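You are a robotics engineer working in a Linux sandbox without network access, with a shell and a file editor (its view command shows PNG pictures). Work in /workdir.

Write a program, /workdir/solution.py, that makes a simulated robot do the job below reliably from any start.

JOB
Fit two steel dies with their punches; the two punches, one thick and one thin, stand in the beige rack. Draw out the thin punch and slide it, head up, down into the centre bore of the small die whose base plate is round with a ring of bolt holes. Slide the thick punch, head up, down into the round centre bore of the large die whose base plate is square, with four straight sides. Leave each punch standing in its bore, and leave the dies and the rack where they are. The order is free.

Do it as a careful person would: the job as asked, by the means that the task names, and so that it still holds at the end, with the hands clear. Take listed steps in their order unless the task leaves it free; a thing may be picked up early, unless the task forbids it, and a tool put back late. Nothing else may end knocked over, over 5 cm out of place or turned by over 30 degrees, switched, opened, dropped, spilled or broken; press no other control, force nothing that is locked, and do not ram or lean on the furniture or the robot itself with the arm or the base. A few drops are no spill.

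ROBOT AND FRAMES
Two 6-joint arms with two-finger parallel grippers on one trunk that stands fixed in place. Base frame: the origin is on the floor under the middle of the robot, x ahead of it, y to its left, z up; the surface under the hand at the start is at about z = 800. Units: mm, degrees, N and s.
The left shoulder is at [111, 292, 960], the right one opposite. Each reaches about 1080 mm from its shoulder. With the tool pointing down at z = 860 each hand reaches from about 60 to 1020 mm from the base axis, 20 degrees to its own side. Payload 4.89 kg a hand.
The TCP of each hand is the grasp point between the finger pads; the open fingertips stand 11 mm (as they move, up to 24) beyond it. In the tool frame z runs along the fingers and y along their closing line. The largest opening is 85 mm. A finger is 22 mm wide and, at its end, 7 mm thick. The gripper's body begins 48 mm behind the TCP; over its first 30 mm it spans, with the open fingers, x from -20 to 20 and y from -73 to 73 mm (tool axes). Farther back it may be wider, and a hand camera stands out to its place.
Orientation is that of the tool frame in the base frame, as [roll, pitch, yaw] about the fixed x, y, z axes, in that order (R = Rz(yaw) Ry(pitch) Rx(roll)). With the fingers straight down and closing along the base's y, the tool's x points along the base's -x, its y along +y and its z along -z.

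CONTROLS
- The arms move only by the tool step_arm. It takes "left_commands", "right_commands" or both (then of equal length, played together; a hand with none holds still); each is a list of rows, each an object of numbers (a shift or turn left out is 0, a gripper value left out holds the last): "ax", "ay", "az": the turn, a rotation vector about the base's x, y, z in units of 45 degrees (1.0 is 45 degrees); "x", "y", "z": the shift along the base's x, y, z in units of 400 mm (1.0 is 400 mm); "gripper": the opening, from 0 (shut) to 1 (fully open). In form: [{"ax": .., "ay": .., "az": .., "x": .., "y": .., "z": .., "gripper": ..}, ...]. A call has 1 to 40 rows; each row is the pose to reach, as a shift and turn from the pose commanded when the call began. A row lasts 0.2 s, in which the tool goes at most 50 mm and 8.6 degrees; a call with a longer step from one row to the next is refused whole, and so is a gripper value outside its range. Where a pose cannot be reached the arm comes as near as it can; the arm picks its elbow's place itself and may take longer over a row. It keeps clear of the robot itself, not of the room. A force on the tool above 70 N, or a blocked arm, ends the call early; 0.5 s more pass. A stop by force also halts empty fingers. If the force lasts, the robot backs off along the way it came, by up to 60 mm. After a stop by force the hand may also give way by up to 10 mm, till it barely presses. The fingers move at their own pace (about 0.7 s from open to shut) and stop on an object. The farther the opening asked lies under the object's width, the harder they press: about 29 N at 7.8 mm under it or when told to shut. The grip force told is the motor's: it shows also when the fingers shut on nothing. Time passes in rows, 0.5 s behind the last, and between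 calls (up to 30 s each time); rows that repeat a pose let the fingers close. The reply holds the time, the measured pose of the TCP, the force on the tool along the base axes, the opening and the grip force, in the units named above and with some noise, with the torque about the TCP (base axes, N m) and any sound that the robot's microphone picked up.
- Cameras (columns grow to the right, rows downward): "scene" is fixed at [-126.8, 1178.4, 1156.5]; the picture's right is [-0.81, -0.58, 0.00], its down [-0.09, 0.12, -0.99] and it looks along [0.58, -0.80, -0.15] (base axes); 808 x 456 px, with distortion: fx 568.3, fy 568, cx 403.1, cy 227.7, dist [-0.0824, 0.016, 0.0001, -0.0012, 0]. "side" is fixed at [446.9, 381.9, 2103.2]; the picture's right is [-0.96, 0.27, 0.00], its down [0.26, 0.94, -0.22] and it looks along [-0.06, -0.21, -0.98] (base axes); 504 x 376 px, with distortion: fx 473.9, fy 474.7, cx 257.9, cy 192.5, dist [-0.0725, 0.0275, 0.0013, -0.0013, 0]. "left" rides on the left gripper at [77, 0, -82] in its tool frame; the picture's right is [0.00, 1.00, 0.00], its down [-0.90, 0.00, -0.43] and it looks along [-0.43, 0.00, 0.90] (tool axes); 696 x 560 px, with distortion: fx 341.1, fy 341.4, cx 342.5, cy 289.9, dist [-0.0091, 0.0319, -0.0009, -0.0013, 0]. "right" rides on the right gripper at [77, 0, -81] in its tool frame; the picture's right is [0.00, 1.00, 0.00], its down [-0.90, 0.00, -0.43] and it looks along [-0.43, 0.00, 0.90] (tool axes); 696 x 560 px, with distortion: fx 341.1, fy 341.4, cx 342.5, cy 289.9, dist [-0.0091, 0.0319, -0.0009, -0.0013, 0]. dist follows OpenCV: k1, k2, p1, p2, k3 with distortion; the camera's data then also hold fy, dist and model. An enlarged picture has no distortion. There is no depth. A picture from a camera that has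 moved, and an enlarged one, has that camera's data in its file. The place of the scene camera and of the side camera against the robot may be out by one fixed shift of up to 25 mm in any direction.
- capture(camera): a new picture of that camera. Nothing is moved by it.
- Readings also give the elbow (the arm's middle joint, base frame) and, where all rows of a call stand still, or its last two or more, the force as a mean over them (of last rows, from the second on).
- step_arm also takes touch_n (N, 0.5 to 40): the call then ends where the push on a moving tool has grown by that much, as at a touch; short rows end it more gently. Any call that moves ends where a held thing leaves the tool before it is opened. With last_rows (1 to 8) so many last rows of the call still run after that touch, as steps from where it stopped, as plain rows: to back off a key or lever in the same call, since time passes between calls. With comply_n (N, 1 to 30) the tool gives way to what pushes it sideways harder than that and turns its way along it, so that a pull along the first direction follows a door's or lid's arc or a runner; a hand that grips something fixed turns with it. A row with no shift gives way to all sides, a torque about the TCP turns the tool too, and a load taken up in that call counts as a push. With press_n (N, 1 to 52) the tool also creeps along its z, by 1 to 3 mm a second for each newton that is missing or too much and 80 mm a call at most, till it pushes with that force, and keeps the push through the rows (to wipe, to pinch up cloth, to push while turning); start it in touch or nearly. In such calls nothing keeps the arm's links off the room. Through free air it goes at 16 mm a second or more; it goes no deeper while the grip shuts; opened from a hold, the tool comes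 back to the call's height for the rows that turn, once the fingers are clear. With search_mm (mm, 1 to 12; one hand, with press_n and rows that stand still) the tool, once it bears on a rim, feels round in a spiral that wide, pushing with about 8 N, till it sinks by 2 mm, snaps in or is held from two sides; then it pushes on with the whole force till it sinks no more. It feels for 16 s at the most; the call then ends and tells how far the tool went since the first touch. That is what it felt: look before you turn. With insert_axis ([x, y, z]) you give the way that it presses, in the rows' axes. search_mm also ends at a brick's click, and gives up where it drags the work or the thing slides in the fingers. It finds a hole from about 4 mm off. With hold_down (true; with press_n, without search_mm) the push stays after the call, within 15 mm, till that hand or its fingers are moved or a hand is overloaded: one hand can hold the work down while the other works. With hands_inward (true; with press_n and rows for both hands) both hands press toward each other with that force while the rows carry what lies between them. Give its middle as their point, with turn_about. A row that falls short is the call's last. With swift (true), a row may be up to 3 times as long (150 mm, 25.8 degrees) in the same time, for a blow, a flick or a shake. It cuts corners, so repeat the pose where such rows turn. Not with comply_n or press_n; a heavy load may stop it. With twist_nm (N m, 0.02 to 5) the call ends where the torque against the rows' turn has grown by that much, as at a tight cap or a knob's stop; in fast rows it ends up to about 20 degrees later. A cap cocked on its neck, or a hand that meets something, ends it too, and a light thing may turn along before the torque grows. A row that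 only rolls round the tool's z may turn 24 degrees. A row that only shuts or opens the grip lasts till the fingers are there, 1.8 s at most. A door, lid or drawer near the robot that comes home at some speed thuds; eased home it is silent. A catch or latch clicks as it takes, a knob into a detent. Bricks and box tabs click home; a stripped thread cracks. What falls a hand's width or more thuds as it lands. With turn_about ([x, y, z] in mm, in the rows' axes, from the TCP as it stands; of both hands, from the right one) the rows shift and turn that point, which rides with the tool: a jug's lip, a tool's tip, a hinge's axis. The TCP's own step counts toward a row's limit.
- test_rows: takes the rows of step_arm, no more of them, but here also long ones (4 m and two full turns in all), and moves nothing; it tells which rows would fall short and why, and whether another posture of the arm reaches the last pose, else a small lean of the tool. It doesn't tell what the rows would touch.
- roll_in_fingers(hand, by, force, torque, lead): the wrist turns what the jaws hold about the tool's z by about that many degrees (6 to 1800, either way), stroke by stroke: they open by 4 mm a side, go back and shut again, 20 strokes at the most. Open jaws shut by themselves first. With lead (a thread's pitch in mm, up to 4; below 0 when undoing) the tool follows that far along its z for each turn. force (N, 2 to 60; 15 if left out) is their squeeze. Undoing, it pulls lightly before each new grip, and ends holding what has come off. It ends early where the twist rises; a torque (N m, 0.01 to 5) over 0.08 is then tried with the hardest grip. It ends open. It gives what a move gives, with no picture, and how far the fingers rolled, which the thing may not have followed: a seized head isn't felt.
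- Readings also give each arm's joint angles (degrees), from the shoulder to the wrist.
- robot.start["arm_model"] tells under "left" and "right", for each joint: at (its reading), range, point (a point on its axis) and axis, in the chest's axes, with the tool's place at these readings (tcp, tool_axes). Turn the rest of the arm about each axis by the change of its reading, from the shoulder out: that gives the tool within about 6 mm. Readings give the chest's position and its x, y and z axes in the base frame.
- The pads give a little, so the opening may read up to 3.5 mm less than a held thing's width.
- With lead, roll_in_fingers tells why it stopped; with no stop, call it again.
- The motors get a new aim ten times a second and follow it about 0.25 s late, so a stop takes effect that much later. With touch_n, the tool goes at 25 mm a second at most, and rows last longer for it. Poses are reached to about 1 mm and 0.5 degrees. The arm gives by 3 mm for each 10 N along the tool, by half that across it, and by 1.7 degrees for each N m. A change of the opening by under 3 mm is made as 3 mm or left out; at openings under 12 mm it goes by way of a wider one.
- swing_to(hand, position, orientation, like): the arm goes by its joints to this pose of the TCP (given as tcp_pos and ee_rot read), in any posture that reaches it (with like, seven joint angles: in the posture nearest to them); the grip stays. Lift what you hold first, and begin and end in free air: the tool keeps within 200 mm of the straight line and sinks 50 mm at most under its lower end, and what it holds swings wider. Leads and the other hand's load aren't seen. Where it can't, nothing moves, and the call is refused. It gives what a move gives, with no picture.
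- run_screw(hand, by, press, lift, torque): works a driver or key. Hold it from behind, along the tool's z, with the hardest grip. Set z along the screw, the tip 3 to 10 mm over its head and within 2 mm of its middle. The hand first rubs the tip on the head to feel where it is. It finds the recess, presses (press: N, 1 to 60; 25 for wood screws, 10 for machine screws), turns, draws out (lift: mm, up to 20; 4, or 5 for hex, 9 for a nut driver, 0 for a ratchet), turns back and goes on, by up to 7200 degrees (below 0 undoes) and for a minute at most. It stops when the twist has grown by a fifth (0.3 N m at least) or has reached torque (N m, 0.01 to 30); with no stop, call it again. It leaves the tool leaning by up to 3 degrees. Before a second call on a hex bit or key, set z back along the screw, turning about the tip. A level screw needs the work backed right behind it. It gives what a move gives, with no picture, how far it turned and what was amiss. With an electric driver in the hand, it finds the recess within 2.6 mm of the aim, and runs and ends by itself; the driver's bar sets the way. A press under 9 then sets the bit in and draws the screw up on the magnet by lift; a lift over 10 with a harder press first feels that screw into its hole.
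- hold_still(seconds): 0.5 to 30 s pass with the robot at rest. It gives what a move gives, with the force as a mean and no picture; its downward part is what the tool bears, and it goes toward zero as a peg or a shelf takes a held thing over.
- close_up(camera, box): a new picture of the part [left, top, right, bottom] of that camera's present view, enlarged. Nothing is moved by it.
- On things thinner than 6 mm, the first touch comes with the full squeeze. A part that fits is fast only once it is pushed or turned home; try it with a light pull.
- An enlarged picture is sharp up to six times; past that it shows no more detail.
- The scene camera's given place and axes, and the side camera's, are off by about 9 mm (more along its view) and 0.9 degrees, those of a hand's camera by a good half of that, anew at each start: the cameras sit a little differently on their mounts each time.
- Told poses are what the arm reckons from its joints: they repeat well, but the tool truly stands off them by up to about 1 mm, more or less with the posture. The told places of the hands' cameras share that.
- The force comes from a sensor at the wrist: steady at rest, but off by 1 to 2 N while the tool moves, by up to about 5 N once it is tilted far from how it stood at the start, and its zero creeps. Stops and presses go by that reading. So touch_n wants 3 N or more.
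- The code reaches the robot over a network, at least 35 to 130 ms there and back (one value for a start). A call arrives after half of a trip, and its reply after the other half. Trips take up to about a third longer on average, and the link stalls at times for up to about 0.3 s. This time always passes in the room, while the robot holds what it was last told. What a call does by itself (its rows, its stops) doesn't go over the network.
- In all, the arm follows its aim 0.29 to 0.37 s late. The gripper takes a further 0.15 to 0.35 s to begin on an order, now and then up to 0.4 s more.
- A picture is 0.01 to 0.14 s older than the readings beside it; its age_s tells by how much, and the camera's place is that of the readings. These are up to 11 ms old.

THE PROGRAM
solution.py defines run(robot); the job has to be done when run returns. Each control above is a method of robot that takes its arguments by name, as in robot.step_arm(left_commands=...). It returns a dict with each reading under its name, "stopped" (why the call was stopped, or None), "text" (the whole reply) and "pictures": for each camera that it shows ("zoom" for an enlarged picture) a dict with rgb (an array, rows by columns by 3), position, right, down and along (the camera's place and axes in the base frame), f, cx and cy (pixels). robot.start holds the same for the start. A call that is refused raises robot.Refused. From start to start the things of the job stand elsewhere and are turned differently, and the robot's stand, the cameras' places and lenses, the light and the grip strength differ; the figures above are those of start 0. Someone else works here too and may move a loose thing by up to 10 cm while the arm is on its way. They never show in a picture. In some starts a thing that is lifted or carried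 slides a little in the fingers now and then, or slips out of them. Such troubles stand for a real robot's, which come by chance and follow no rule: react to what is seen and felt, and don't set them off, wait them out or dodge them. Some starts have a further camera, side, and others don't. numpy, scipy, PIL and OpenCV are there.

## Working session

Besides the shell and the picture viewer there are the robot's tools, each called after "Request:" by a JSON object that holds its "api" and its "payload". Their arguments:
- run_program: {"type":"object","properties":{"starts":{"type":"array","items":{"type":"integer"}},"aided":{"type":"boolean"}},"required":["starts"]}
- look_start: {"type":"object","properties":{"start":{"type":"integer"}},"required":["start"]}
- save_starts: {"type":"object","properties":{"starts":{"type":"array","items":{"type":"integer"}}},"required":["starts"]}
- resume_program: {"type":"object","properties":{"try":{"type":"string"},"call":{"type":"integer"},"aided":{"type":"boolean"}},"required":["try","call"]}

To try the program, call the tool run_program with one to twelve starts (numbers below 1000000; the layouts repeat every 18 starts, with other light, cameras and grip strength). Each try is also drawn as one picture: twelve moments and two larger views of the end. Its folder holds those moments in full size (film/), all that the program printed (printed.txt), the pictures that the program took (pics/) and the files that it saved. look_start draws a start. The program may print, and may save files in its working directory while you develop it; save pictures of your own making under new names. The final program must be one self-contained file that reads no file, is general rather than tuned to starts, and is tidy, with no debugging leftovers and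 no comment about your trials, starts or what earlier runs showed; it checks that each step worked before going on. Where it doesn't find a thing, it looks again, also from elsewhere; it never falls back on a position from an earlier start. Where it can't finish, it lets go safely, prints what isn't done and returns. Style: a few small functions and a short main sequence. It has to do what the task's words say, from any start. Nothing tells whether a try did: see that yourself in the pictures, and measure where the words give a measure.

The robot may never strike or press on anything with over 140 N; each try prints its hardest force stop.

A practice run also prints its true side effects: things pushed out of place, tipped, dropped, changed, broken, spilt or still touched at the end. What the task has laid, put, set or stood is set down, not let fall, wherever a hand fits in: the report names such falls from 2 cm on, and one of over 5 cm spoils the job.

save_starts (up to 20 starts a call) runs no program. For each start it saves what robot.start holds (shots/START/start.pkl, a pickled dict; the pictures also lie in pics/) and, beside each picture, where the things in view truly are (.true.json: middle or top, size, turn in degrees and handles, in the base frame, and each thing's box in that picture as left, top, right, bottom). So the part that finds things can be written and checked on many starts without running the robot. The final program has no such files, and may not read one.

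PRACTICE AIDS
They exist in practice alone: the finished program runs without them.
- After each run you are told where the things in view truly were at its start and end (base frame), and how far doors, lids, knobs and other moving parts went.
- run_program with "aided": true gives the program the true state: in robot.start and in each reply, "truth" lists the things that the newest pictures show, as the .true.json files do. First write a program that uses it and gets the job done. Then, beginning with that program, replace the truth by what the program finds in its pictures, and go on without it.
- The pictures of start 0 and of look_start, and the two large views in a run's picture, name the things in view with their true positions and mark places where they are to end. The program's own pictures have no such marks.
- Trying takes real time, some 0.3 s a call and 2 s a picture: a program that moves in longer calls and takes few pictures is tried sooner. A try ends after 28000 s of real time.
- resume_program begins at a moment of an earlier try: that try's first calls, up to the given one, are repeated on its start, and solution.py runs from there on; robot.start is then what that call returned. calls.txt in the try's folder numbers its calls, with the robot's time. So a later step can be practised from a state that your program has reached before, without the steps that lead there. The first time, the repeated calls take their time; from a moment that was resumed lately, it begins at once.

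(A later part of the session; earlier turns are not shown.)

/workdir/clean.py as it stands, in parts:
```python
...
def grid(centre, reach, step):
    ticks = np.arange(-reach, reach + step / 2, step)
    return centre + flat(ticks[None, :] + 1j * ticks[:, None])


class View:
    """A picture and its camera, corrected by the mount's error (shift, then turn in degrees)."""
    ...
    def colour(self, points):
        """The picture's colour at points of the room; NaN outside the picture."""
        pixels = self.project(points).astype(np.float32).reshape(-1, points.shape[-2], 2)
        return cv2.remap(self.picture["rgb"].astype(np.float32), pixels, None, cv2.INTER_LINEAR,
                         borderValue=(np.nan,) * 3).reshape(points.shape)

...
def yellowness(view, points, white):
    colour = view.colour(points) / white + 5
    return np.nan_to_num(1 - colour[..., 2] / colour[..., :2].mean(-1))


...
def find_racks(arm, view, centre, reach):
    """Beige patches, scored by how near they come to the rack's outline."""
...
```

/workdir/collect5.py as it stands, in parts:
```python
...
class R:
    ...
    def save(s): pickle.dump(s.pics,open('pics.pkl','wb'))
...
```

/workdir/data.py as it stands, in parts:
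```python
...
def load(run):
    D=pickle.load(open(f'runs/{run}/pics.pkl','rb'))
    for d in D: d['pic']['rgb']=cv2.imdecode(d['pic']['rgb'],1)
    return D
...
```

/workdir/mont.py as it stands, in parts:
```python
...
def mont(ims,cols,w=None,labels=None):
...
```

```bash
cd /workdir; ls runs/010_start121 runs/010_start121/pics runs/010_start121/film | head -100; cat runs/010_start121/calls.txt | sed -n 40,70p | cut -c1-250; sed -n 55,100p runs/010_start130/log.txt | cut -c1-220
```

```text
runs/010_start121:
calls.txt
film
film.png
log.txt
pics
printed.txt
solution.py

runs/010_start121/film:
00_0s.png
01_26s.png
02_44s.png
03_64s.png
04_82s.png
05_100s.png
06_122s.png
07_145s.png
08_173s.png
09_209s.png
10_246s.png
11_286s.png

runs/010_start121/pics:
000_left.json
000_left.png
000_right.json
000_right.png
000_scene.json
000_scene.png
000_side.json
000_side.png
016_left.json
016_left.png
021_left.json
021_left.png
023_zoom.json
023_zoom.png
025_zoom.json
025_zoom.png
028_zoom.json
028_zoom.png
030_zoom.json
030_zoom.png
032_zoom.json
032_zoom.png
035_zoom.json
035_zoom.png
037_zoom.json
037_zoom.png
040_zoom.json
040_zoom.png
042_zoom.json
042_zoom.png
044_zoom.json
044_zoom.png
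047_zoom.json
047_zoom.png
050_left.json
050_left.png
053_zoom.json
053_zoom.png
055_zoom.json
055_zoom.png
057_left.json
057_left.png
066_zoom.json
066_zoom.png
076_left.json
076_left.png
082_left.json
082_left.png
085_zoom.json
085_zoom.png
087_left.json
087_left.png
089_zoom.json
089_zoom.png
092_zoom.json
092_zoom.png
094_zoom.json
094_zoom.png
096_zoom.json
096_zoom.png
098_left.json
098_left.png
101_left.json
101_left.png
103_left.json
103_left.png
105_left.json
105_left.png
108_zoom.json
108_zoom.png
110_zoom.json
110_zoom.png
112_left.json
112_left.png
117_left.json
117_left.png
40 67.4 s step_arm
41 67.5 s capture
42 69.9 s step_arm
43 69.9 s close_up
44 71.0 s step_arm
45 71.1 s close_up
46 72.6 s step_arm
47 72.6 s capture
48 76.2 s step_arm
49 78.3 s step_arm
50 80.6 s step_arm
51 82.5 s step_arm
52 83.5 s step_arm
53 85.0 s step_arm
54 85.1 s close_up
55 86.8 s step_arm
56 88.3 s step_arm
57 89.8 s step_arm
58 91.0 s step_arm
59 92.3 s step_arm
60 94.6 s step_arm
61 96.7 s step_arm
62 96.8 s capture
63 98.9 s step_arm
64 100.3 s step_arm
65 102.6 s step_arm
66 104.9 s step_arm
67 105.0 s capture
68 107.5 s step_arm
69 107.5 s close_up
70 109.7 s step_arm
37 t 82.6 l {} [427.0, -129.4, 875.4] [-180.0, 0.0, 171.3] F [-0.3, -0.1, 0.0] w 9.2 33.4 
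38 t 85.0 l {} [426.9, -129.4, 916.3] [-180.0, 0.0, 171.3] F [-0.6, -0.5, -1.3] w 9.2 33.9 
39 t 87.0 l {} [426.8, -129.3, 1030.1] [-180.0, 0.0, 171.3] F [0.2, -0.2, -0.4] w 9.2 33.4 
40 t 88.2 l {} [426.8, -129.3, 1030.0] [-180.0, 0.0, 171.3] F [-0.1, -0.5, -0.4] w 9.2 33.0 
41 t 89.8 l {} [520.3, -132.8, 1029.8] [-179.9, -0.1, -180.0] F [-1.1, -0.2, -0.1] w 9.2 33.3 
42 close_up [206, 0, 475, 264] [('thin ', [520.0, -133.0, 1008.0], 0), ('thick', [462.0, -135.0, 853.0], 0)]
    find_racks [([449.3, -132.8], 0.88), ([451.5, -133.1], 0.88), ([451.2, -133.1], 0.87)]
43 t 91.7 l {} [426.5, -128.8, 933.9] [-180.0, 0.7, -179.9] F [-0.3, -0.7, 6.0] w 7.6 34.1 
44 t 93.3 l {} [425.1, -128.9, 925.5] [180.0, 0.5, -179.9] F [-0.2, 0.0, 4.9] w 7.6 34.2 
45 t 94.9 l {} [424.4, -129.1, 919.4] [180.0, 0.5, -179.9] F [-0.6, -0.6, 6.7] w 7.6 33.6 
46 t 96.3 l {} [425.8, -128.9, 915.5] [-179.9, 0.6, -179.9] F [-2.3, 0.0, 7.8] w 7.6 34.3 
47 t 97.7 l {} [425.6, -129.6, 911.2] [-179.9, 0.7, -179.9] F [-1.3, 0.1, 7.7] w 7.6 33.7 
48 t 100.1 l {'touch_n': 5} [426.6, -129.1, 893.9] [180.0, 0.0, -179.9] F [-0.9, 0.1, -0.4] w 7.6 33.4 
49 t 102.3 l {'touch_n': 6} [426.4, -129.0, 871.6] [180.0, 0.0, -179.9] F [-0.4, -0.3, -0.7] w 7.6 33.7 
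50 capture  [('thin ', [422.0, -129.0, 856.0], 119), ('thick', [462.0, -137.0, 854.0], 3)]
    in_place (np.True_, array([0.37, 0.33, 0.67, 0.  ], dtype=float32))
51 t 104.4 l {} [426.0, -129.5, 871.6] [180.0, 0.0, -180.0] F [-0.6, -0.2, 0.0] w 40.3 0.0 
52 t 106.0 l {} [426.0, -129.5, 871.6] [180.0, 0.0, -180.0] F [-0.5, -0.4, -0.2] w 40.3 0.0 
53 t 108.4 l {} [426.1, -129.2, 1028.9] [180.0, 0.0, -179.9] F [0.0, -0.1, -0.8] w 40.3 0.2 
54 t 110.8 l {} [400.0, 120.0, 1169.2] [180.0, 0.0, -179.9] F [-0.4, -0.3, 0.1] w 40.3 0.0 
55 capture  [('thin ', [413.0, -124.0, 840.0], 90), ('thick', [462.0, -134.0, 853.0], 0)]
    find_dies [([403.0, 138.0], 1.0), ([545.0, 376.0], 0.59), ([758.0, 209.0], 0.49)]
56 t 113.1 l {} [472.9, 137.8, 1029.4] [179.9, 0.0, -179.9] F [-0.2, -0.2, 0.0] w 40.3 0.1 
57 close_up [202, 0, 478, 267] [('thin ', [413.0, -124.0, 840.0], 90), ('thick', [462.0, -134.0, 853.0], 0)]
    find_dies [([403.0, 138.0], 1.0), ([395.0, 102.0], 0.39), ([375.0, 162.0], 0.37)]
58 t 115.1 l {} [400.0, 120.3, 1169.9] [180.0, 0.1, -179.9] F [-0.1, -0.4, -0.4] w 40.3 0.0 
59 capture  [('thin ', [413.0, -124.0, 840.0], 90), ('thick', [462.0, -134.0, 853.0], 0)]
    find_racks [([443.6, -124.0], 0.76), ([443.6, -124.0], 0.72), ([440.9, -121.4], 0.58)]
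60 t 117.6 l {} [512.6, -124.2, 1029.3] [179.9, 0.0, -180.0] F [0.0, 0.4, 0.6] w 40.3 0.0 
61 close_up [206, 0, 474, 265] [('thin ', [413.0, -124.0, 840.0], 90), ('thick', [462.0, -134.0, 853.0], 0)]
    find_racks [([450.5, -133.2], 0.87), ([450.7, -133.4], 0.87), ([449.6, -133.1], 0.84)]
62 t 118.9 l {} [520.4, -132.9, 1029.6] [179.9, 0.0, -179.9] F [-1.0, 0.0, 0.0] w 40.3 0.0 
63 close_up [205, 0, 474, 264] [('thin ', [413.0, -124.0, 840.0], 90), ('thick', [462.0, -134.0, 853.0], 0)]
    find_racks [([451.1, -133.2], 0.85), ([450.9, -133.2], 0.84), ([450.0, -133.0], 0.84)]
64 t 120.2 l {} [513.9, -123.8, 1030.1] [180.0, 0.0, -179.9] F [0.1, -0.4, 0.3] w 40.3 0.1 
65 close_up [206, 0, 474, 263] [('thin ', [413.0, -124.0, 840.0], 90), ('thick', [462.0, -134.0, 853.0], 0)]
    find_racks [([450.2, -133.1], 0.89), ([450.3, -133.1], 0.88), ([449.7, -132.9], 0.84)]
66 t 121.6 l {} [520.0, -133.3, 1030.1] [179.9, 0.0, -180.0] F [-0.2, 0.0, 0.1] w 40.3 0.0 
67 close_up [206, 0, 474, 264] [('thin ', [413.0, -124.0, 840.0], 90), ('thick', [462.0, -134.0, 853.0], 0)]
    find_racks [([449.8, -133.0], 0.83), ([451.9, -133.4], 0.83), ([451.7, -133.4], 0.81)]
68 t 125.1 l {} [399.9, 330.0, 1170.2] [-179.9, -0.1, -180.0] F [0.3, -0.3, -0.4] w 40.3 0.1 
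69 capture  [('thin ', [413.0, -124.0, 840.0], 90), ('thick', [462.0, -134.0, 853.0], 0)]
    find_racks [([729.3, 272.6], 0.41), ([446.5, -35.5], 0.38), ([446.0, -37.0], 0.23)]
70 t 128.4 l {} [399.5, -120.4, 1169.9] [-180.0, -0.2, 180.0] F [-0.3, -0.3, 0.1] w 40.3 0.1 
71 capture  [('thin ', [413.0, -124.0, 840.0], 90), ('thick', [462.0, -134.0, 853.0], 0)]
    find_racks [([442.8, -132.2], 0.9), ([442.5, -132.4], 0.89), ([444.5, -133.1], 0.81)]
```

```bash
cd /workdir; cat t10.py; cat mont.py; cat data.py; cat runs/010_start121/pics/066_zoom.json | head -c 900
```

```text
from clean import *; from data import *; import types
np.set_printoptions(precision=2,suppress=True,linewidth=200)
M=pickle.load(open('M.pkl','rb'))
for run in ['005_start13','005_start16','005_start17','005_start24']:
    D=load(run); m=np.array(M[run] if run in M else M[int(run[9:])]); mount=m[3:]
    px=D[0]['pic']['rgb'].reshape(-1,3).astype(float); px=px[(px.max(1)<250)&(px.min(1)>50)]
    arm=types.SimpleNamespace(table=m[2]-44,white=np.median(px/px.mean(1,keepdims=True),0))
    T=D[0]['T'] if 'thin punch' in D[0]['T'] else D[3]['T']
    print(run,m,'bore err',m[:2]-T['19b-110 die bore']['top'][:2])
    k=0
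    for d in D:
        v=View(d['pic'],mount)
        if d['tag'] in('survey','rack'):
            o=sorted(find_racks(arm,v,np.array([480,d['tcp'][1]]),400 if d['tag']=='survey' else 60),key=lambda s:-s.score)
            C=np.array(T['punch rack']['centre'])
            print(' ',d['tag'],[(s.centre-C,round(s.yaw,1),round(s.score,2)) for s in o[:1]],[round(s.score,2) for s in o if np.linalg.norm(s.centre-C)>60][:1])
        if d['tag'] in('rack','head'):
            for p,_ in JOBS:
                P=np.array(T[p.name]['centre']);P[2]=arm.table+101
                c,s=find_head(p,arm,v,np.array([*T['punch rack']['centre'][:2],P[2]]),50)
                print('    ',d['tag'],p.name,c-P,round(s,2))
        if d['tag']=='hover':
            die=JOBS[k][1];B=np.array(d['T'][['19b-110 die bore','19b-410 die bore'][k]]['top']);B[2]=arm.table+die.height;k+=1
            c,q=fit_bore(die,v,B+[2,-2,0],10); print('  hover',c-B,q)
import cv2,numpy as np,sys
def mont(ims,cols,w=None,labels=None):
    if w: ims=[cv2.resize(i,(w,int(i.shape[0]*w/i.shape[1])),interpolation=cv2.INTER_AREA) for i in ims]
    H=max(i.shape[0] for i in ims);W=max(i.shape[1] for i in ims)
    rows=(len(ims)+cols-1)//cols
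    o=np.zeros((rows*H,cols*W,3),np.uint8)
    for k,i in enumerate(ims):
        y,x=k//cols*H,k%cols*W
        o[y:y+i.shape[0],x:x+i.shape[1]]=i
        if labels: cv2.putText(o,str(labels[k]),(x+4,y+16),0,0.5,(0,0,255),1)
    return o
import pickle,cv2,numpy as np
def load(run):
    D=pickle.load(open(f'runs/{run}/pics.pkl','rb'))
    for d in D: d['pic']['rgb']=cv2.imdecode(d['pic']['rgb'],1)
    return D
def bgr(p): return np.ascontiguousarray(p[...,::-1])
{"position": [442.6, -133.0, 1111.3], "right": [-0.0006, 1.0, -0.0025], "down": [0.9008, 0.0016, 0.4342], "along": [0.4342, -0.002, -0.9008], "f": 727.4, "cx": 346.3, "cy": 610.5, "age_s": 0.092}
```

```bash
cd /workdir; python3 -c "
from PIL import Image
fs=['runs/010_start121/pics/055_zoom.png','runs/010_start121/pics/066_zoom.png','runs/010_start121/pics/076_left.png','runs/010_start121/pics/089_zoom.png','runs/010_start130/pics/055_zoom.png','runs/010_start130/pics/066_zoom.png']
import os
ims=[Image.open(f).convert('RGB') for f in fs if os.path.exists(f)]
print([i.size for i in ims])
W=Image.new('RGB',(1500,1000))
for k,i in enumerate(ims): W.paste(i.resize((500,500)),((k%3)*500,(k//3)*500))
W.save('view/a.png')"
```

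```text
[(696, 562), (696, 562), (696, 560), (696, 562), (696, 562), (696, 562)]
```

View /workdir/view/a.png

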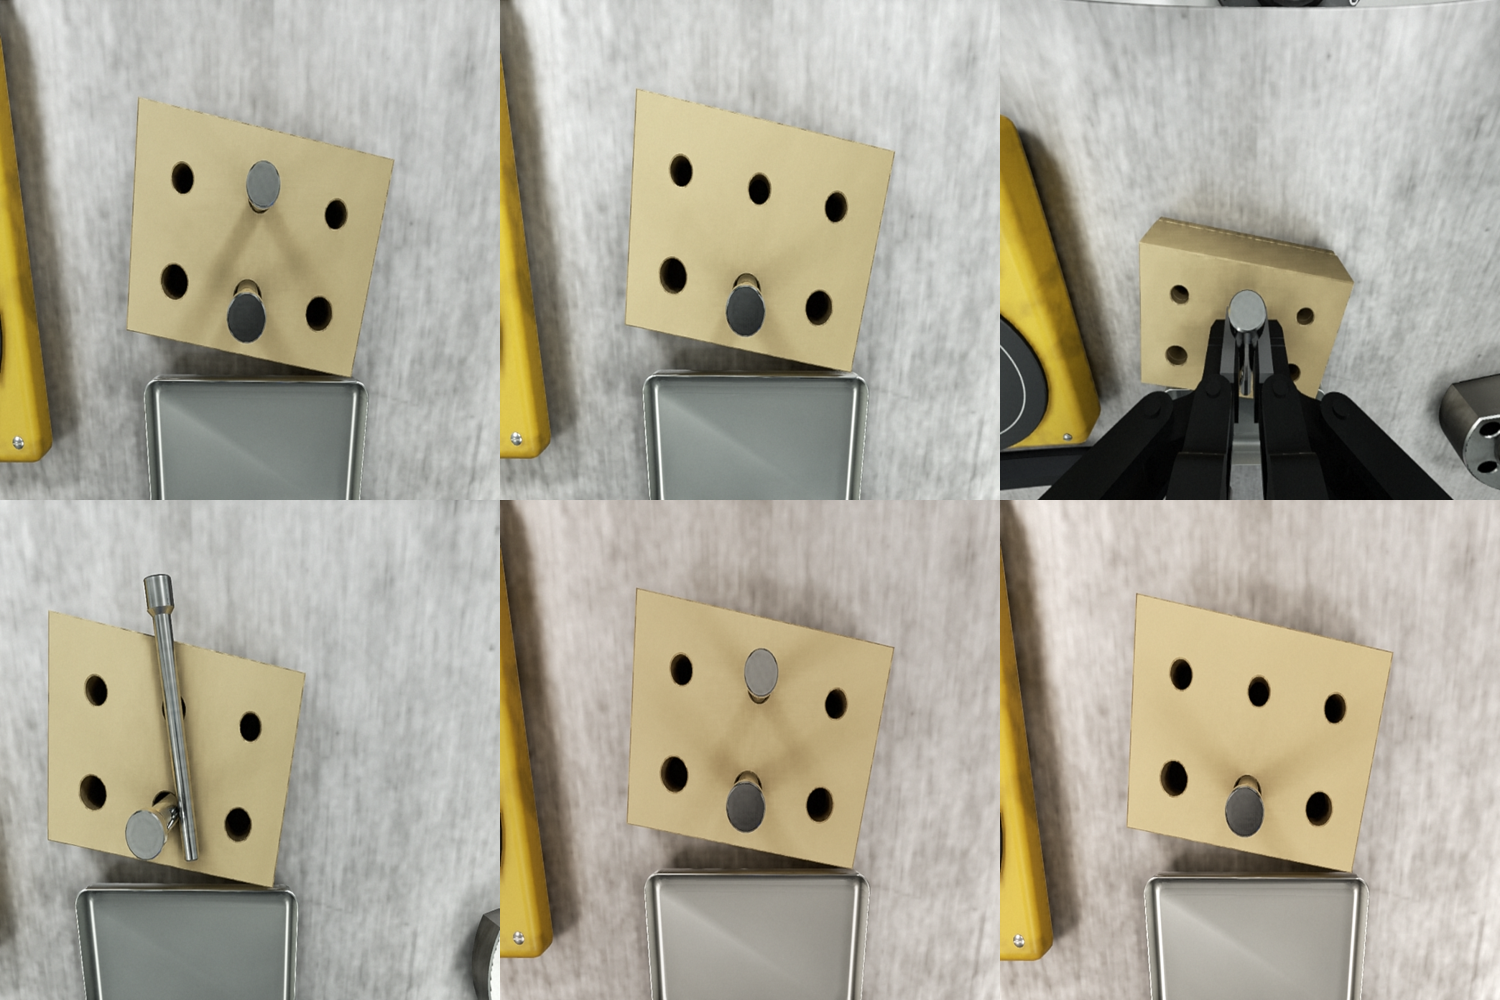

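```bash
cd /workdir; cat > t12.py <<'E'
from clean import *; import json,types,sys
from PIL import Image
from mont import mont
np.set_printoptions(precision=2,suppress=True,linewidth=200)
def pic(f):
    j=json.load(open(f+'.json')); j={k:(np.array(v) if isinstance(v,list) else v) for k,v in j.items()}
    j['rgb']=np.array(Image.open(f+'.png').convert('RGB')); return j
if __name__=='__main__':
  ims=[]
  for run,mount,fs in [('010_start121',[-0.15,-2.53,1.89,0.15,0.07,-0.29],['055_zoom','066_zoom','089_zoom']),('010_start130',[0]*6,['055_zoom','066_zoom','089_zoom'])]:
    px=pic(f'runs/{run}/pics/021_left')['rgb'].reshape(-1,3).astype(float); px=px[(px.min(1)>30)&(px.max(1)<250)]
    arm=types.SimpleNamespace(table=800,white=np.median(px/px.mean(1,keepdims=True),0))
    for f in fs:
        v=View(pic(f'runs/{run}/pics/{f}'),np.array(mount,float))
        P=grid(np.array([445,-133,836.]),90,0.5)
        y=yellowness(v,P,arm.white)
        ims+= [np.nan_to_num(v.colour(P))[...,::-1].astype(np.uint8), cv2.applyColorMap((y*500).clip(0,255).astype(np.uint8),cv2.COLORMAP_JET)]
        print(run,f,[(s.centre,round(s.yaw,1),round(s.score,2)) for s in sorted(find_racks(arm,v,np.array([445,-133]),70),key=lambda s:-s.score)[:3]])
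  cv2.imwrite('view/a.png',mont(ims,4))
E
python3 t12.py
```

```text
010_start121 055_zoom [(array([ 450.31, -133.64,  836.  ]), -9.0, np.float64(0.91)), (array([ 448.61, -133.33,  836.  ]), -9.0, np.float64(0.91)), (array([ 450.63, -133.7 ,  836.  ]), -9.0, np.float64(0.9))]
010_start121 066_zoom [(array([ 449.96, -133.37,  836.  ]), -9.1, np.float64(0.92)), (array([ 449.05, -133.07,  836.  ]), -9.1, np.float64(0.9)), (array([ 451.05, -133.51,  836.  ]), -9.0, np.float64(0.89))]
010_start121 089_zoom [(array([ 448.84, -134.47,  836.  ]), -9.5, np.float64(0.89)), (array([ 452.72, -106.61,  836.  ]), 81.4, np.float64(0.61)), (array([ 452.3 , -106.32,  836.  ]), 82.1, np.float64(0.58))]
010_start130 055_zoom [(array([ 452.29, -134.14,  836.  ]), -8.9, np.float64(0.89)), (array([ 451.75, -133.88,  836.  ]), -8.7, np.float64(0.89)), (array([ 452.61, -134.09,  836.  ]), -8.5, np.float64(0.89))]
010_start130 066_zoom [(array([ 452.21, -133.92,  836.  ]), -8.7, np.float64(0.89)), (array([ 450.56, -133.59,  836.  ]), -9.0, np.float64(0.89)), (array([ 452.63, -133.97,  836.  ]), -8.5, np.float64(0.88))]
010_start130 089_zoom [(array([ 451.58, -133.94,  836.  ]), -8.1, np.float64(0.88)), (array([ 451.55, -134.17,  836.  ]), -8.3, np.float64(0.88)), (array([ 450.64, -133.92,  836.  ]), -9.0, np.float64(0.85))]
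```

View /workdir/view/a.png

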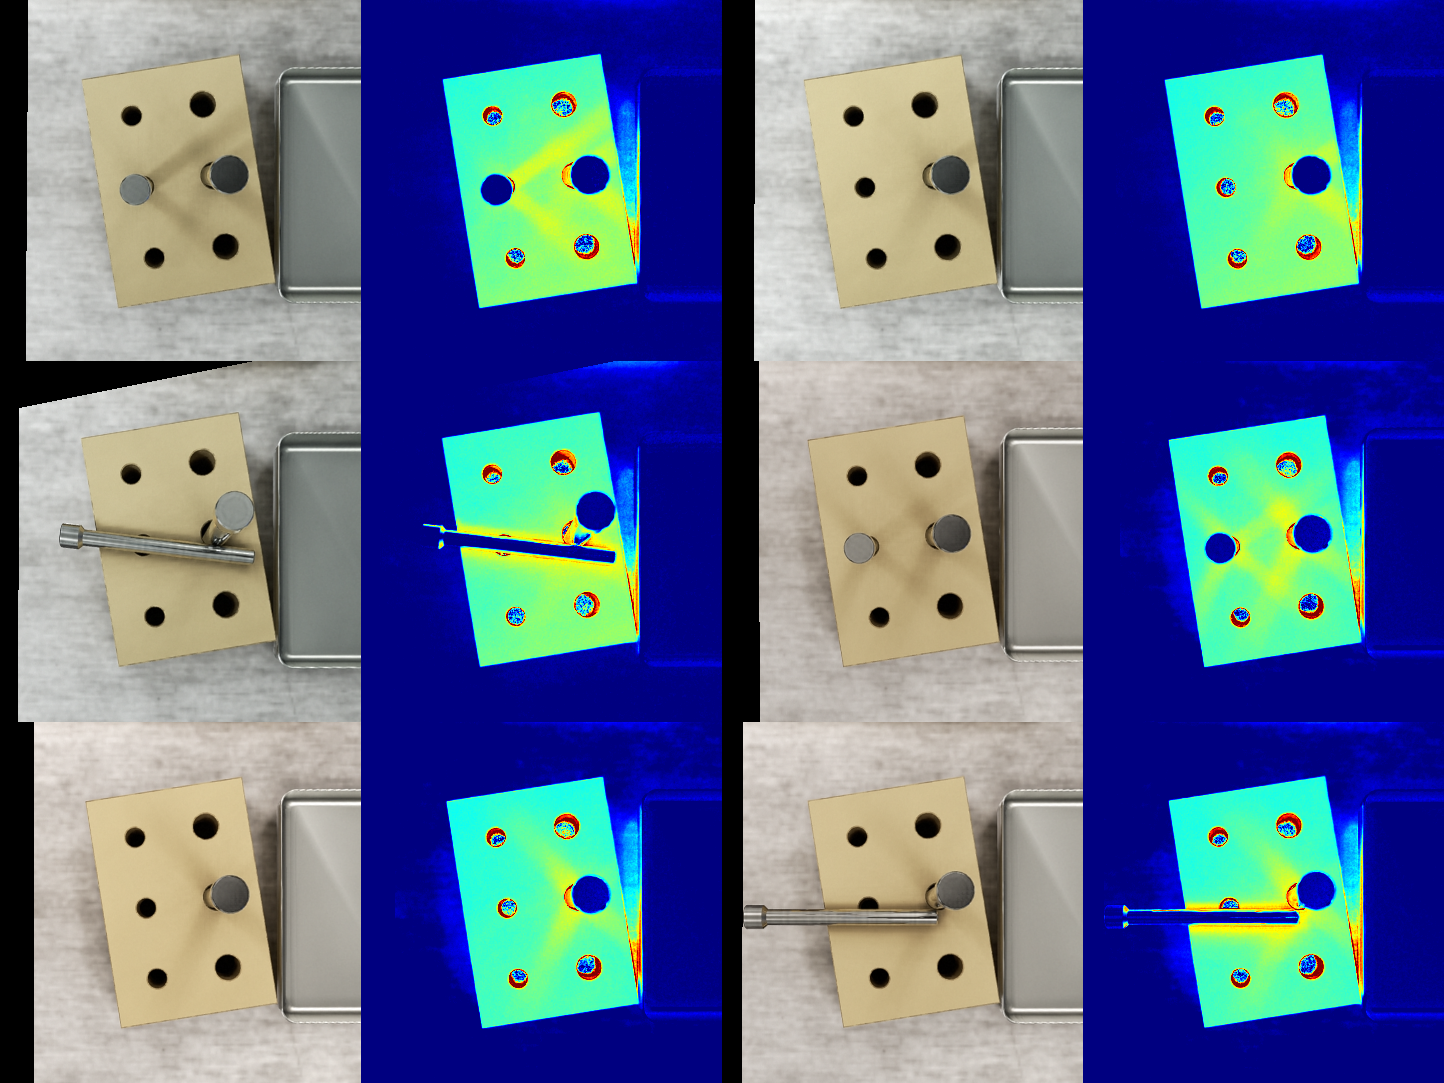

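```bash
cd /workdir; for d in runs/007* runs/009* runs/010*; do echo -n "$d: "; grep -oE ' w [0-9.]+ [0-9.]+' $d/log.txt | awk '$2>3 && $2<20 {printf "%s ", $2}' | tr ' ' '\n' | uniq -c | awk '{printf "%sx%s ", $2,$1}'; echo; done; ls runs | cut -c1-3 | uniq -c; ls shots | head -40 | tr '\n' ' '
```

```text
runs/007_start103: 9.2x8 12.0x8 
runs/007_start104: 9.3x8 11.9x8 
runs/007_start105: 9.2x8 12.1x8 
runs/007_start106: 9.3x8 12.1x8 
runs/007_start107: 9.2x8 11.9x8 
runs/007_start108: 9.3x8 12.1x8 
runs/007_start109: 9.3x8 12.2x8 
runs/007_start110: 9.4x8 11.9x8 
runs/007_start111: 9.2x8 12.0x8 
runs/007_start112: 9.2x8 12.0x8 
runs/007_start113: 9.2x8 12.1x8 
runs/007_start114: 9.1x8 12.0x8 
runs/009_start100: 9.1x12 12.0x24 
runs/009_start101: 9.4x12 11.9x12 
runs/009_start102: 9.2x12 12.0x12 
runs/009_start106: 9.3x12 12.1x12 
runs/009_start108: 9.3x24 12.1x12 
runs/009_start109: 9.3x12 12.2x12 
runs/010_start121: 9.2x5 7.6x7 
runs/010_start130: 9.2x5 7.6x7 12.1x26 
      1 002
      1 003
     12 004
      6 005
      3 006
     12 007
      1 008
      6 009
      2 010
0 1 10 11 12 13 14 15 16 17 2 3 4 5 6 7 8 9 
```

```bash
cd /workdir; grep -A32 'w 12.0' runs/009_start100/log.txt | cut -c1-230 | head -45; echo; grep -m1 -A32 'w 9.3' runs/009_start108/log.txt | cut -c1-230; cat t11.py
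```

```text
71 t 105.4 l {} [497.0, -180.1, 873.7] [179.9, -0.1, 179.8] F [-0.5, -0.9, -0.1] w 12.0 32.3 
72 t 107.9 l {} [496.8, -179.7, 915.3] [179.9, -0.1, 179.8] F [-0.3, -0.5, -1.4] w 12.0 32.4 
73 t 109.8 l {} [497.0, -179.6, 1029.0] [179.9, -0.1, 179.8] F [-0.1, -1.3, -1.2] w 12.0 32.5 
74 t 112.5 l {} [676.9, 122.0, 1029.3] [179.9, -0.1, 179.9] F [0.1, -0.5, -1.2] w 12.0 32.8 
75 close_up [196, 0, 485, 274] [('thin ', [420.0, 115.0, 847.0], 0), ('thick', [678.0, 123.0, 1006.0], 0)]
    find_dies [([607.0, 122.0], 1.0), ([646.0, 101.0], 0.36), ([647.0, 116.0], 0.25)]
76 t 114.2 l {} [606.7, 121.7, 958.3] [180.0, 0.1, -179.8] F [-0.1, -1.2, -0.2] w 12.0 31.6 
77 close_up [299, 233, 384, 311] [('thin ', [420.0, 115.0, 847.0], 0), ('thick', [608.0, 122.0, 934.0], 0)]
    fit_bore (array([607.22, 122.05, 855.15]), np.float64(1.0))
78 t 115.7 l {} [607.0, 121.8, 950.4] [180.0, 0.1, -179.8] F [-0.3, -0.5, -0.5] w 12.0 32.2 
79 t 117.2 l {} [607.1, 122.7, 944.0] [180.0, 0.1, -179.8] F [-0.3, -1.1, -0.2] w 12.0 32.2 
80 t 118.8 l {} [607.0, 121.6, 937.5] [179.9, 0.1, -179.8] F [0.1, -1.7, -1.2] w 12.0 32.6 
81 t 120.3 l {} [607.1, 121.5, 932.7] [180.0, 0.1, -179.8] F [-0.1, -0.3, -1.1] w 12.0 32.1 
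82 t 121.7 l {} [607.3, 122.2, 928.6] [180.0, 0.1, -179.8] F [-0.3, -0.7, -0.3] w 12.0 32.8 
83 t 123.1 l {'touch_n': 5} [607.3, 122.3, 927.1] [179.9, 0.1, -179.8] F [-1.0, -0.5, 1.0] w 12.0 32.4 STOP stopped in row 4 (left hand): the force on the tool changed by as much as was asked; the commanded pose now li
84 t 124.3 l {} [606.9, 122.5, 950.5] [180.0, 0.1, -179.8] F [-0.6, -1.1, -0.4] w 12.0 32.9 
85 t 125.9 l {} [607.2, 121.8, 943.5] [180.0, 0.1, -179.8] F [-0.5, -0.1, -0.7] w 12.0 32.1 
86 t 127.3 l {} [607.2, 121.9, 937.1] [179.9, 0.1, -179.8] F [-0.6, -1.4, -0.5] w 12.0 32.0 
87 t 128.8 l {} [607.0, 121.8, 932.6] [180.0, 0.1, -179.8] F [-0.8, 0.0, 0.1] w 12.0 31.7 
88 t 130.2 l {} [607.2, 121.6, 929.2] [180.0, 0.1, -179.8] F [0.3, -0.1, -1.6] w 12.0 31.9 
89 t 131.6 l {'touch_n': 5} [607.3, 122.7, 927.2] [179.9, 0.1, -179.8] F [-1.4, -0.3, 0.4] w 12.0 32.0 STOP stopped in row 4 (left hand): the force on the tool changed by as much as was asked; the commanded pose now li
90 t 132.8 l {} [607.1, 121.5, 950.5] [-179.6, -0.2, 179.7] F [-1.0, 0.0, -1.5] w 12.0 32.6 
91 t 134.4 l {} [607.1, 122.6, 943.8] [-179.6, -0.2, 179.7] F [-0.3, -0.6, -0.6] w 12.0 32.3 
92 t 136.0 l {} [607.7, 122.7, 937.3] [-179.6, -0.2, 179.7] F [0.2, -0.8, -0.2] w 12.0 32.5 
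93 t 137.4 l {} [607.8, 122.1, 932.7] [-179.6, -0.2, 179.7] F [-0.5, -1.1, -0.7] w 12.0 32.2 
94 t 138.9 l {} [607.9, 122.1, 928.6] [-179.6, -0.2, 179.7] F [-0.2, -0.3, -0.4] w 12.0 32.1 
95 t 141.3 l {'touch_n': 5} [607.7, 122.0, 915.2] [-179.6, -0.2, 179.7] F [-0.7, -0.5, -0.8] w 12.0 32.7 
96 t 144.1 l {'touch_n': 6} [607.6, 122.2, 880.9] [-179.6, -0.2, 179.7] F [0.4, -0.6, -1.1] w 12.0 32.6 
97 capture  [('thin ', [420.0, 115.0, 847.0], 0), ('thick', [609.0, 122.0, 857.0], 0)]
    in_place (np.True_, array([0.96, 0.94, 0.94, 0.79, 0.76, 0.95, 0.  ], dtype=float32))
98 t 146.5 l {} [607.7, 122.2, 880.8] [-179.6, -0.2, 179.7] F [0.2, -0.6, -0.3] w 40.8 0.1 
99 t 148.5 l {} [607.2, 122.2, 943.0] [-179.6, -0.2, 179.7] F [0.2, -0.7, -0.2] w 40.8 0.0 
100 t 150.9 l {} [607.2, 122.2, 943.0] [-179.6, -0.2, 179.7] F [0.4, -0.5, 0.0] w 0.0 22.3 
101 t 154.6 l {'touch_n': 4} [607.4, 122.3, 918.4] [-179.6, -0.2, 179.7] F [-0.5, -0.6, 0.8] w 0.0 21.2 STOP stopped in row 15 (left hand): the force on the tool changed by as much as was asked; the commanded pose now l
102 t 156.8 l {} [607.4, 122.3, 918.4] [-179.6, -0.2, 179.7] F [-0.1, -1.2, -0.4] w 40.1 0.1 
103 t 158.8 l {} [607.5, 122.3, 1029.0] [-179.6, -0.2, 179.7] F [-0.4, -0.7, -1.0] w 40.1 0.0 

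35 t 47.4 l {} [461.9, -80.2, 874.7] [-179.8, -0.3, 179.9] F [-0.4, 0.2, 1.0] w 9.3 23.4 
36 t 49.7 l {} [462.1, -80.1, 914.9] [-179.8, -0.2, 179.9] F [-0.4, -0.3, -0.5] w 9.3 23.4 
37 t 51.6 l {} [462.0, -79.9, 1029.2] [-179.8, -0.3, 179.9] F [-0.5, -0.4, -0.2] w 9.3 23.3 
38 t 53.9 l {} [526.4, 188.1, 1029.5] [-180.0, 0.1, -179.7] F [-0.2, -0.3, -0.2] w 9.3 23.3 
39 close_up [210, 0, 478, 272] [('thin ', [526.0, 188.0, 1008.0], 0), ('thick', [498.0, -80.0, 853.0], 0)]
    find_dies [([448.0, 187.0], 1.0)]
40 t 55.5 l {} [448.2, 186.7, 945.9] [-180.0, 0.1, -179.7] F [0.1, -0.5, 0.3] w 9.3 23.4 
41 close_up [304, 239, 385, 314] [('thin ', [448.0, 187.0, 925.0], 0), ('thick', [498.0, -80.0, 853.0], 0)]
    fit_bore (array([447.92, 186.8 , 843.3 ]), np.float64(1.0))
42 t 56.7 l {} [448.3, 186.6, 939.1] [-180.0, 0.1, -179.7] F [-0.2, -0.2, 0.1] w 9.3 23.5 
43 t 58.2 l {} [446.7, 186.8, 931.2] [-180.0, 0.1, -179.7] F [0.0, 0.1, 0.6] w 9.3 22.7 
44 t 59.5 l {} [446.9, 186.7, 926.0] [-180.0, 0.1, -179.7] F [-0.6, 0.1, -0.3] w 9.3 23.7 
45 t 60.8 l {} [448.4, 187.0, 920.8] [-180.0, 0.1, -179.7] F [-0.8, -0.3, 0.2] w 9.3 23.4 
46 t 62.1 l {} [446.7, 187.1, 916.9] [-180.0, 0.1, -179.7] F [0.2, -0.2, 0.2] w 9.3 23.8 
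47 t 63.6 l {'touch_n': 5} [446.7, 187.2, 912.7] [-180.0, 0.1, -179.7] F [0.1, -0.2, 0.1] w 9.3 23.1 STOP stopped in row 4 (left hand): the force on the tool changed by as much as was asked; the commanded pose now li
48 t 64.7 l {} [447.5, 186.6, 939.1] [-180.0, 0.1, 179.8] F [0.1, -0.6, -0.9] w 9.3 22.9 
49 t 66.2 l {} [447.8, 186.5, 932.0] [-180.0, 0.1, 179.8] F [-0.4, -0.6, 0.0] w 9.3 23.6 
50 t 67.6 l {} [447.9, 186.6, 925.5] [-180.0, 0.1, 179.8] F [-0.7, -0.4, 0.4] w 9.3 23.5 
51 t 68.9 l {} [447.3, 187.1, 921.1] [-180.0, 0.1, 179.8] F [-0.4, -0.3, 0.2] w 9.3 23.4 
52 t 70.2 l {} [447.5, 187.3, 916.6] [-180.0, 0.1, 179.8] F [-0.5, -0.8, 0.2] w 9.3 23.7 
53 t 71.7 l {'touch_n': 5} [447.0, 186.9, 912.6] [-180.0, 0.1, 179.8] F [-0.7, 0.0, 0.8] w 9.3 23.4 STOP stopped in row 4 (left hand): the force on the tool changed by as much as was asked; the commanded pose now li
54 t 72.8 l {} [448.1, 186.3, 938.2] [-180.0, 0.1, 179.8] F [0.3, -0.2, -0.1] w 9.3 23.2 
55 t 74.3 l {} [447.7, 186.3, 931.5] [-180.0, 0.1, 179.8] F [0.0, -0.4, 0.1] w 9.3 23.4 
56 t 75.5 l {} [447.2, 187.2, 926.3] [-180.0, 0.1, 179.8] F [0.1, -0.3, 0.0] w 9.3 23.2 
57 t 76.8 l {} [447.2, 187.1, 920.6] [-180.0, 0.1, 179.8] F [-0.5, -0.1, -0.1] w 9.3 23.6 
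58 t 78.1 l {} [447.1, 187.0, 917.2] [-180.0, 0.1, 179.8] F [0.3, 0.0, 0.2] w 9.3 23.3 
59 t 80.4 l {'touch_n': 5} [447.5, 187.2, 904.0] [-180.0, 0.1, 179.8] F [0.1, -0.1, 0.2] w 9.3 22.9 
60 t 83.1 l {'touch_n': 6} [447.4, 186.7, 868.7] [-180.0, 0.1, 179.8] F [0.4, -0.3, 0.6] w 9.3 22.8 
61 capture  [('thin ', [448.0, 187.0, 848.0], 0), ('thick', [498.0, -80.0, 853.0], 0)]
    in_place (np.True_, array([0.88, 0.93, 0.97, 0.  , 0.6 , 0.17], dtype=float32))
62 t 85.3 l {} [447.5, 186.6, 868.7] [179.7, -0.2, 179.8] F [-0.1, 0.3, 0.8] w 40.3 0.1 
63 t 87.2 l {} [447.4, 186.8, 943.8] [179.7, -0.2, 179.8] F [-0.1, 0.1, 0.4] w 40.3 0.0 
64 t 89.3 l {} [447.4, 186.8, 943.8] [179.7, -0.2, 179.8] F [-0.1, 0.4, 0.6] w 0.0 16.4 
import glob,re,ast,numpy as np,sys
from scipy.spatial.transform import Rotation as R
np.set_printoptions(precision=1,suppress=True,linewidth=200,floatmode='fixed')
def pose(l):
    m=re.search(r'\} (\[.*?\]) (\[.*?\])',l); return np.array(ast.literal_eval(m.group(1))),R.from_euler('xyz',ast.literal_eval(m.group(2)),degrees=True)
def vec(l): return np.array(re.search(r'array\(\[(.*?)\]',l).group(1).split(','),float)
for d in sorted(glob.glob(sys.argv[1])):
    L=open(d+'/log.txt').read().splitlines(); out=d[-4:]; want=False
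    for i,l in enumerate(L):
        if 'find_head' in l: head=vec(l); want=True
        if want and ' w ' in l and float(re.search(r' w ([\d.]+)',l).group(1))<15:
            p,r=pose(l); off=r.inv().apply(head-[0,0,95]-p)*[1,0,1]; want=False
        if l.startswith('    fit_bore'): bore=vec(l); out+=' |'
        if "{'touch_n': 5}" in l:
            e=lambda l:(pose(l)[0]+pose(l)[1].apply(off)-bore)[:2]
            out+=f" {'HIT' if 'STOP' in l else 'in'}{e(L[i-1])}{e(l)}"
        if 'search_mm' in l: out+=f" SEARCH{e(l)}"
    print(out)
```

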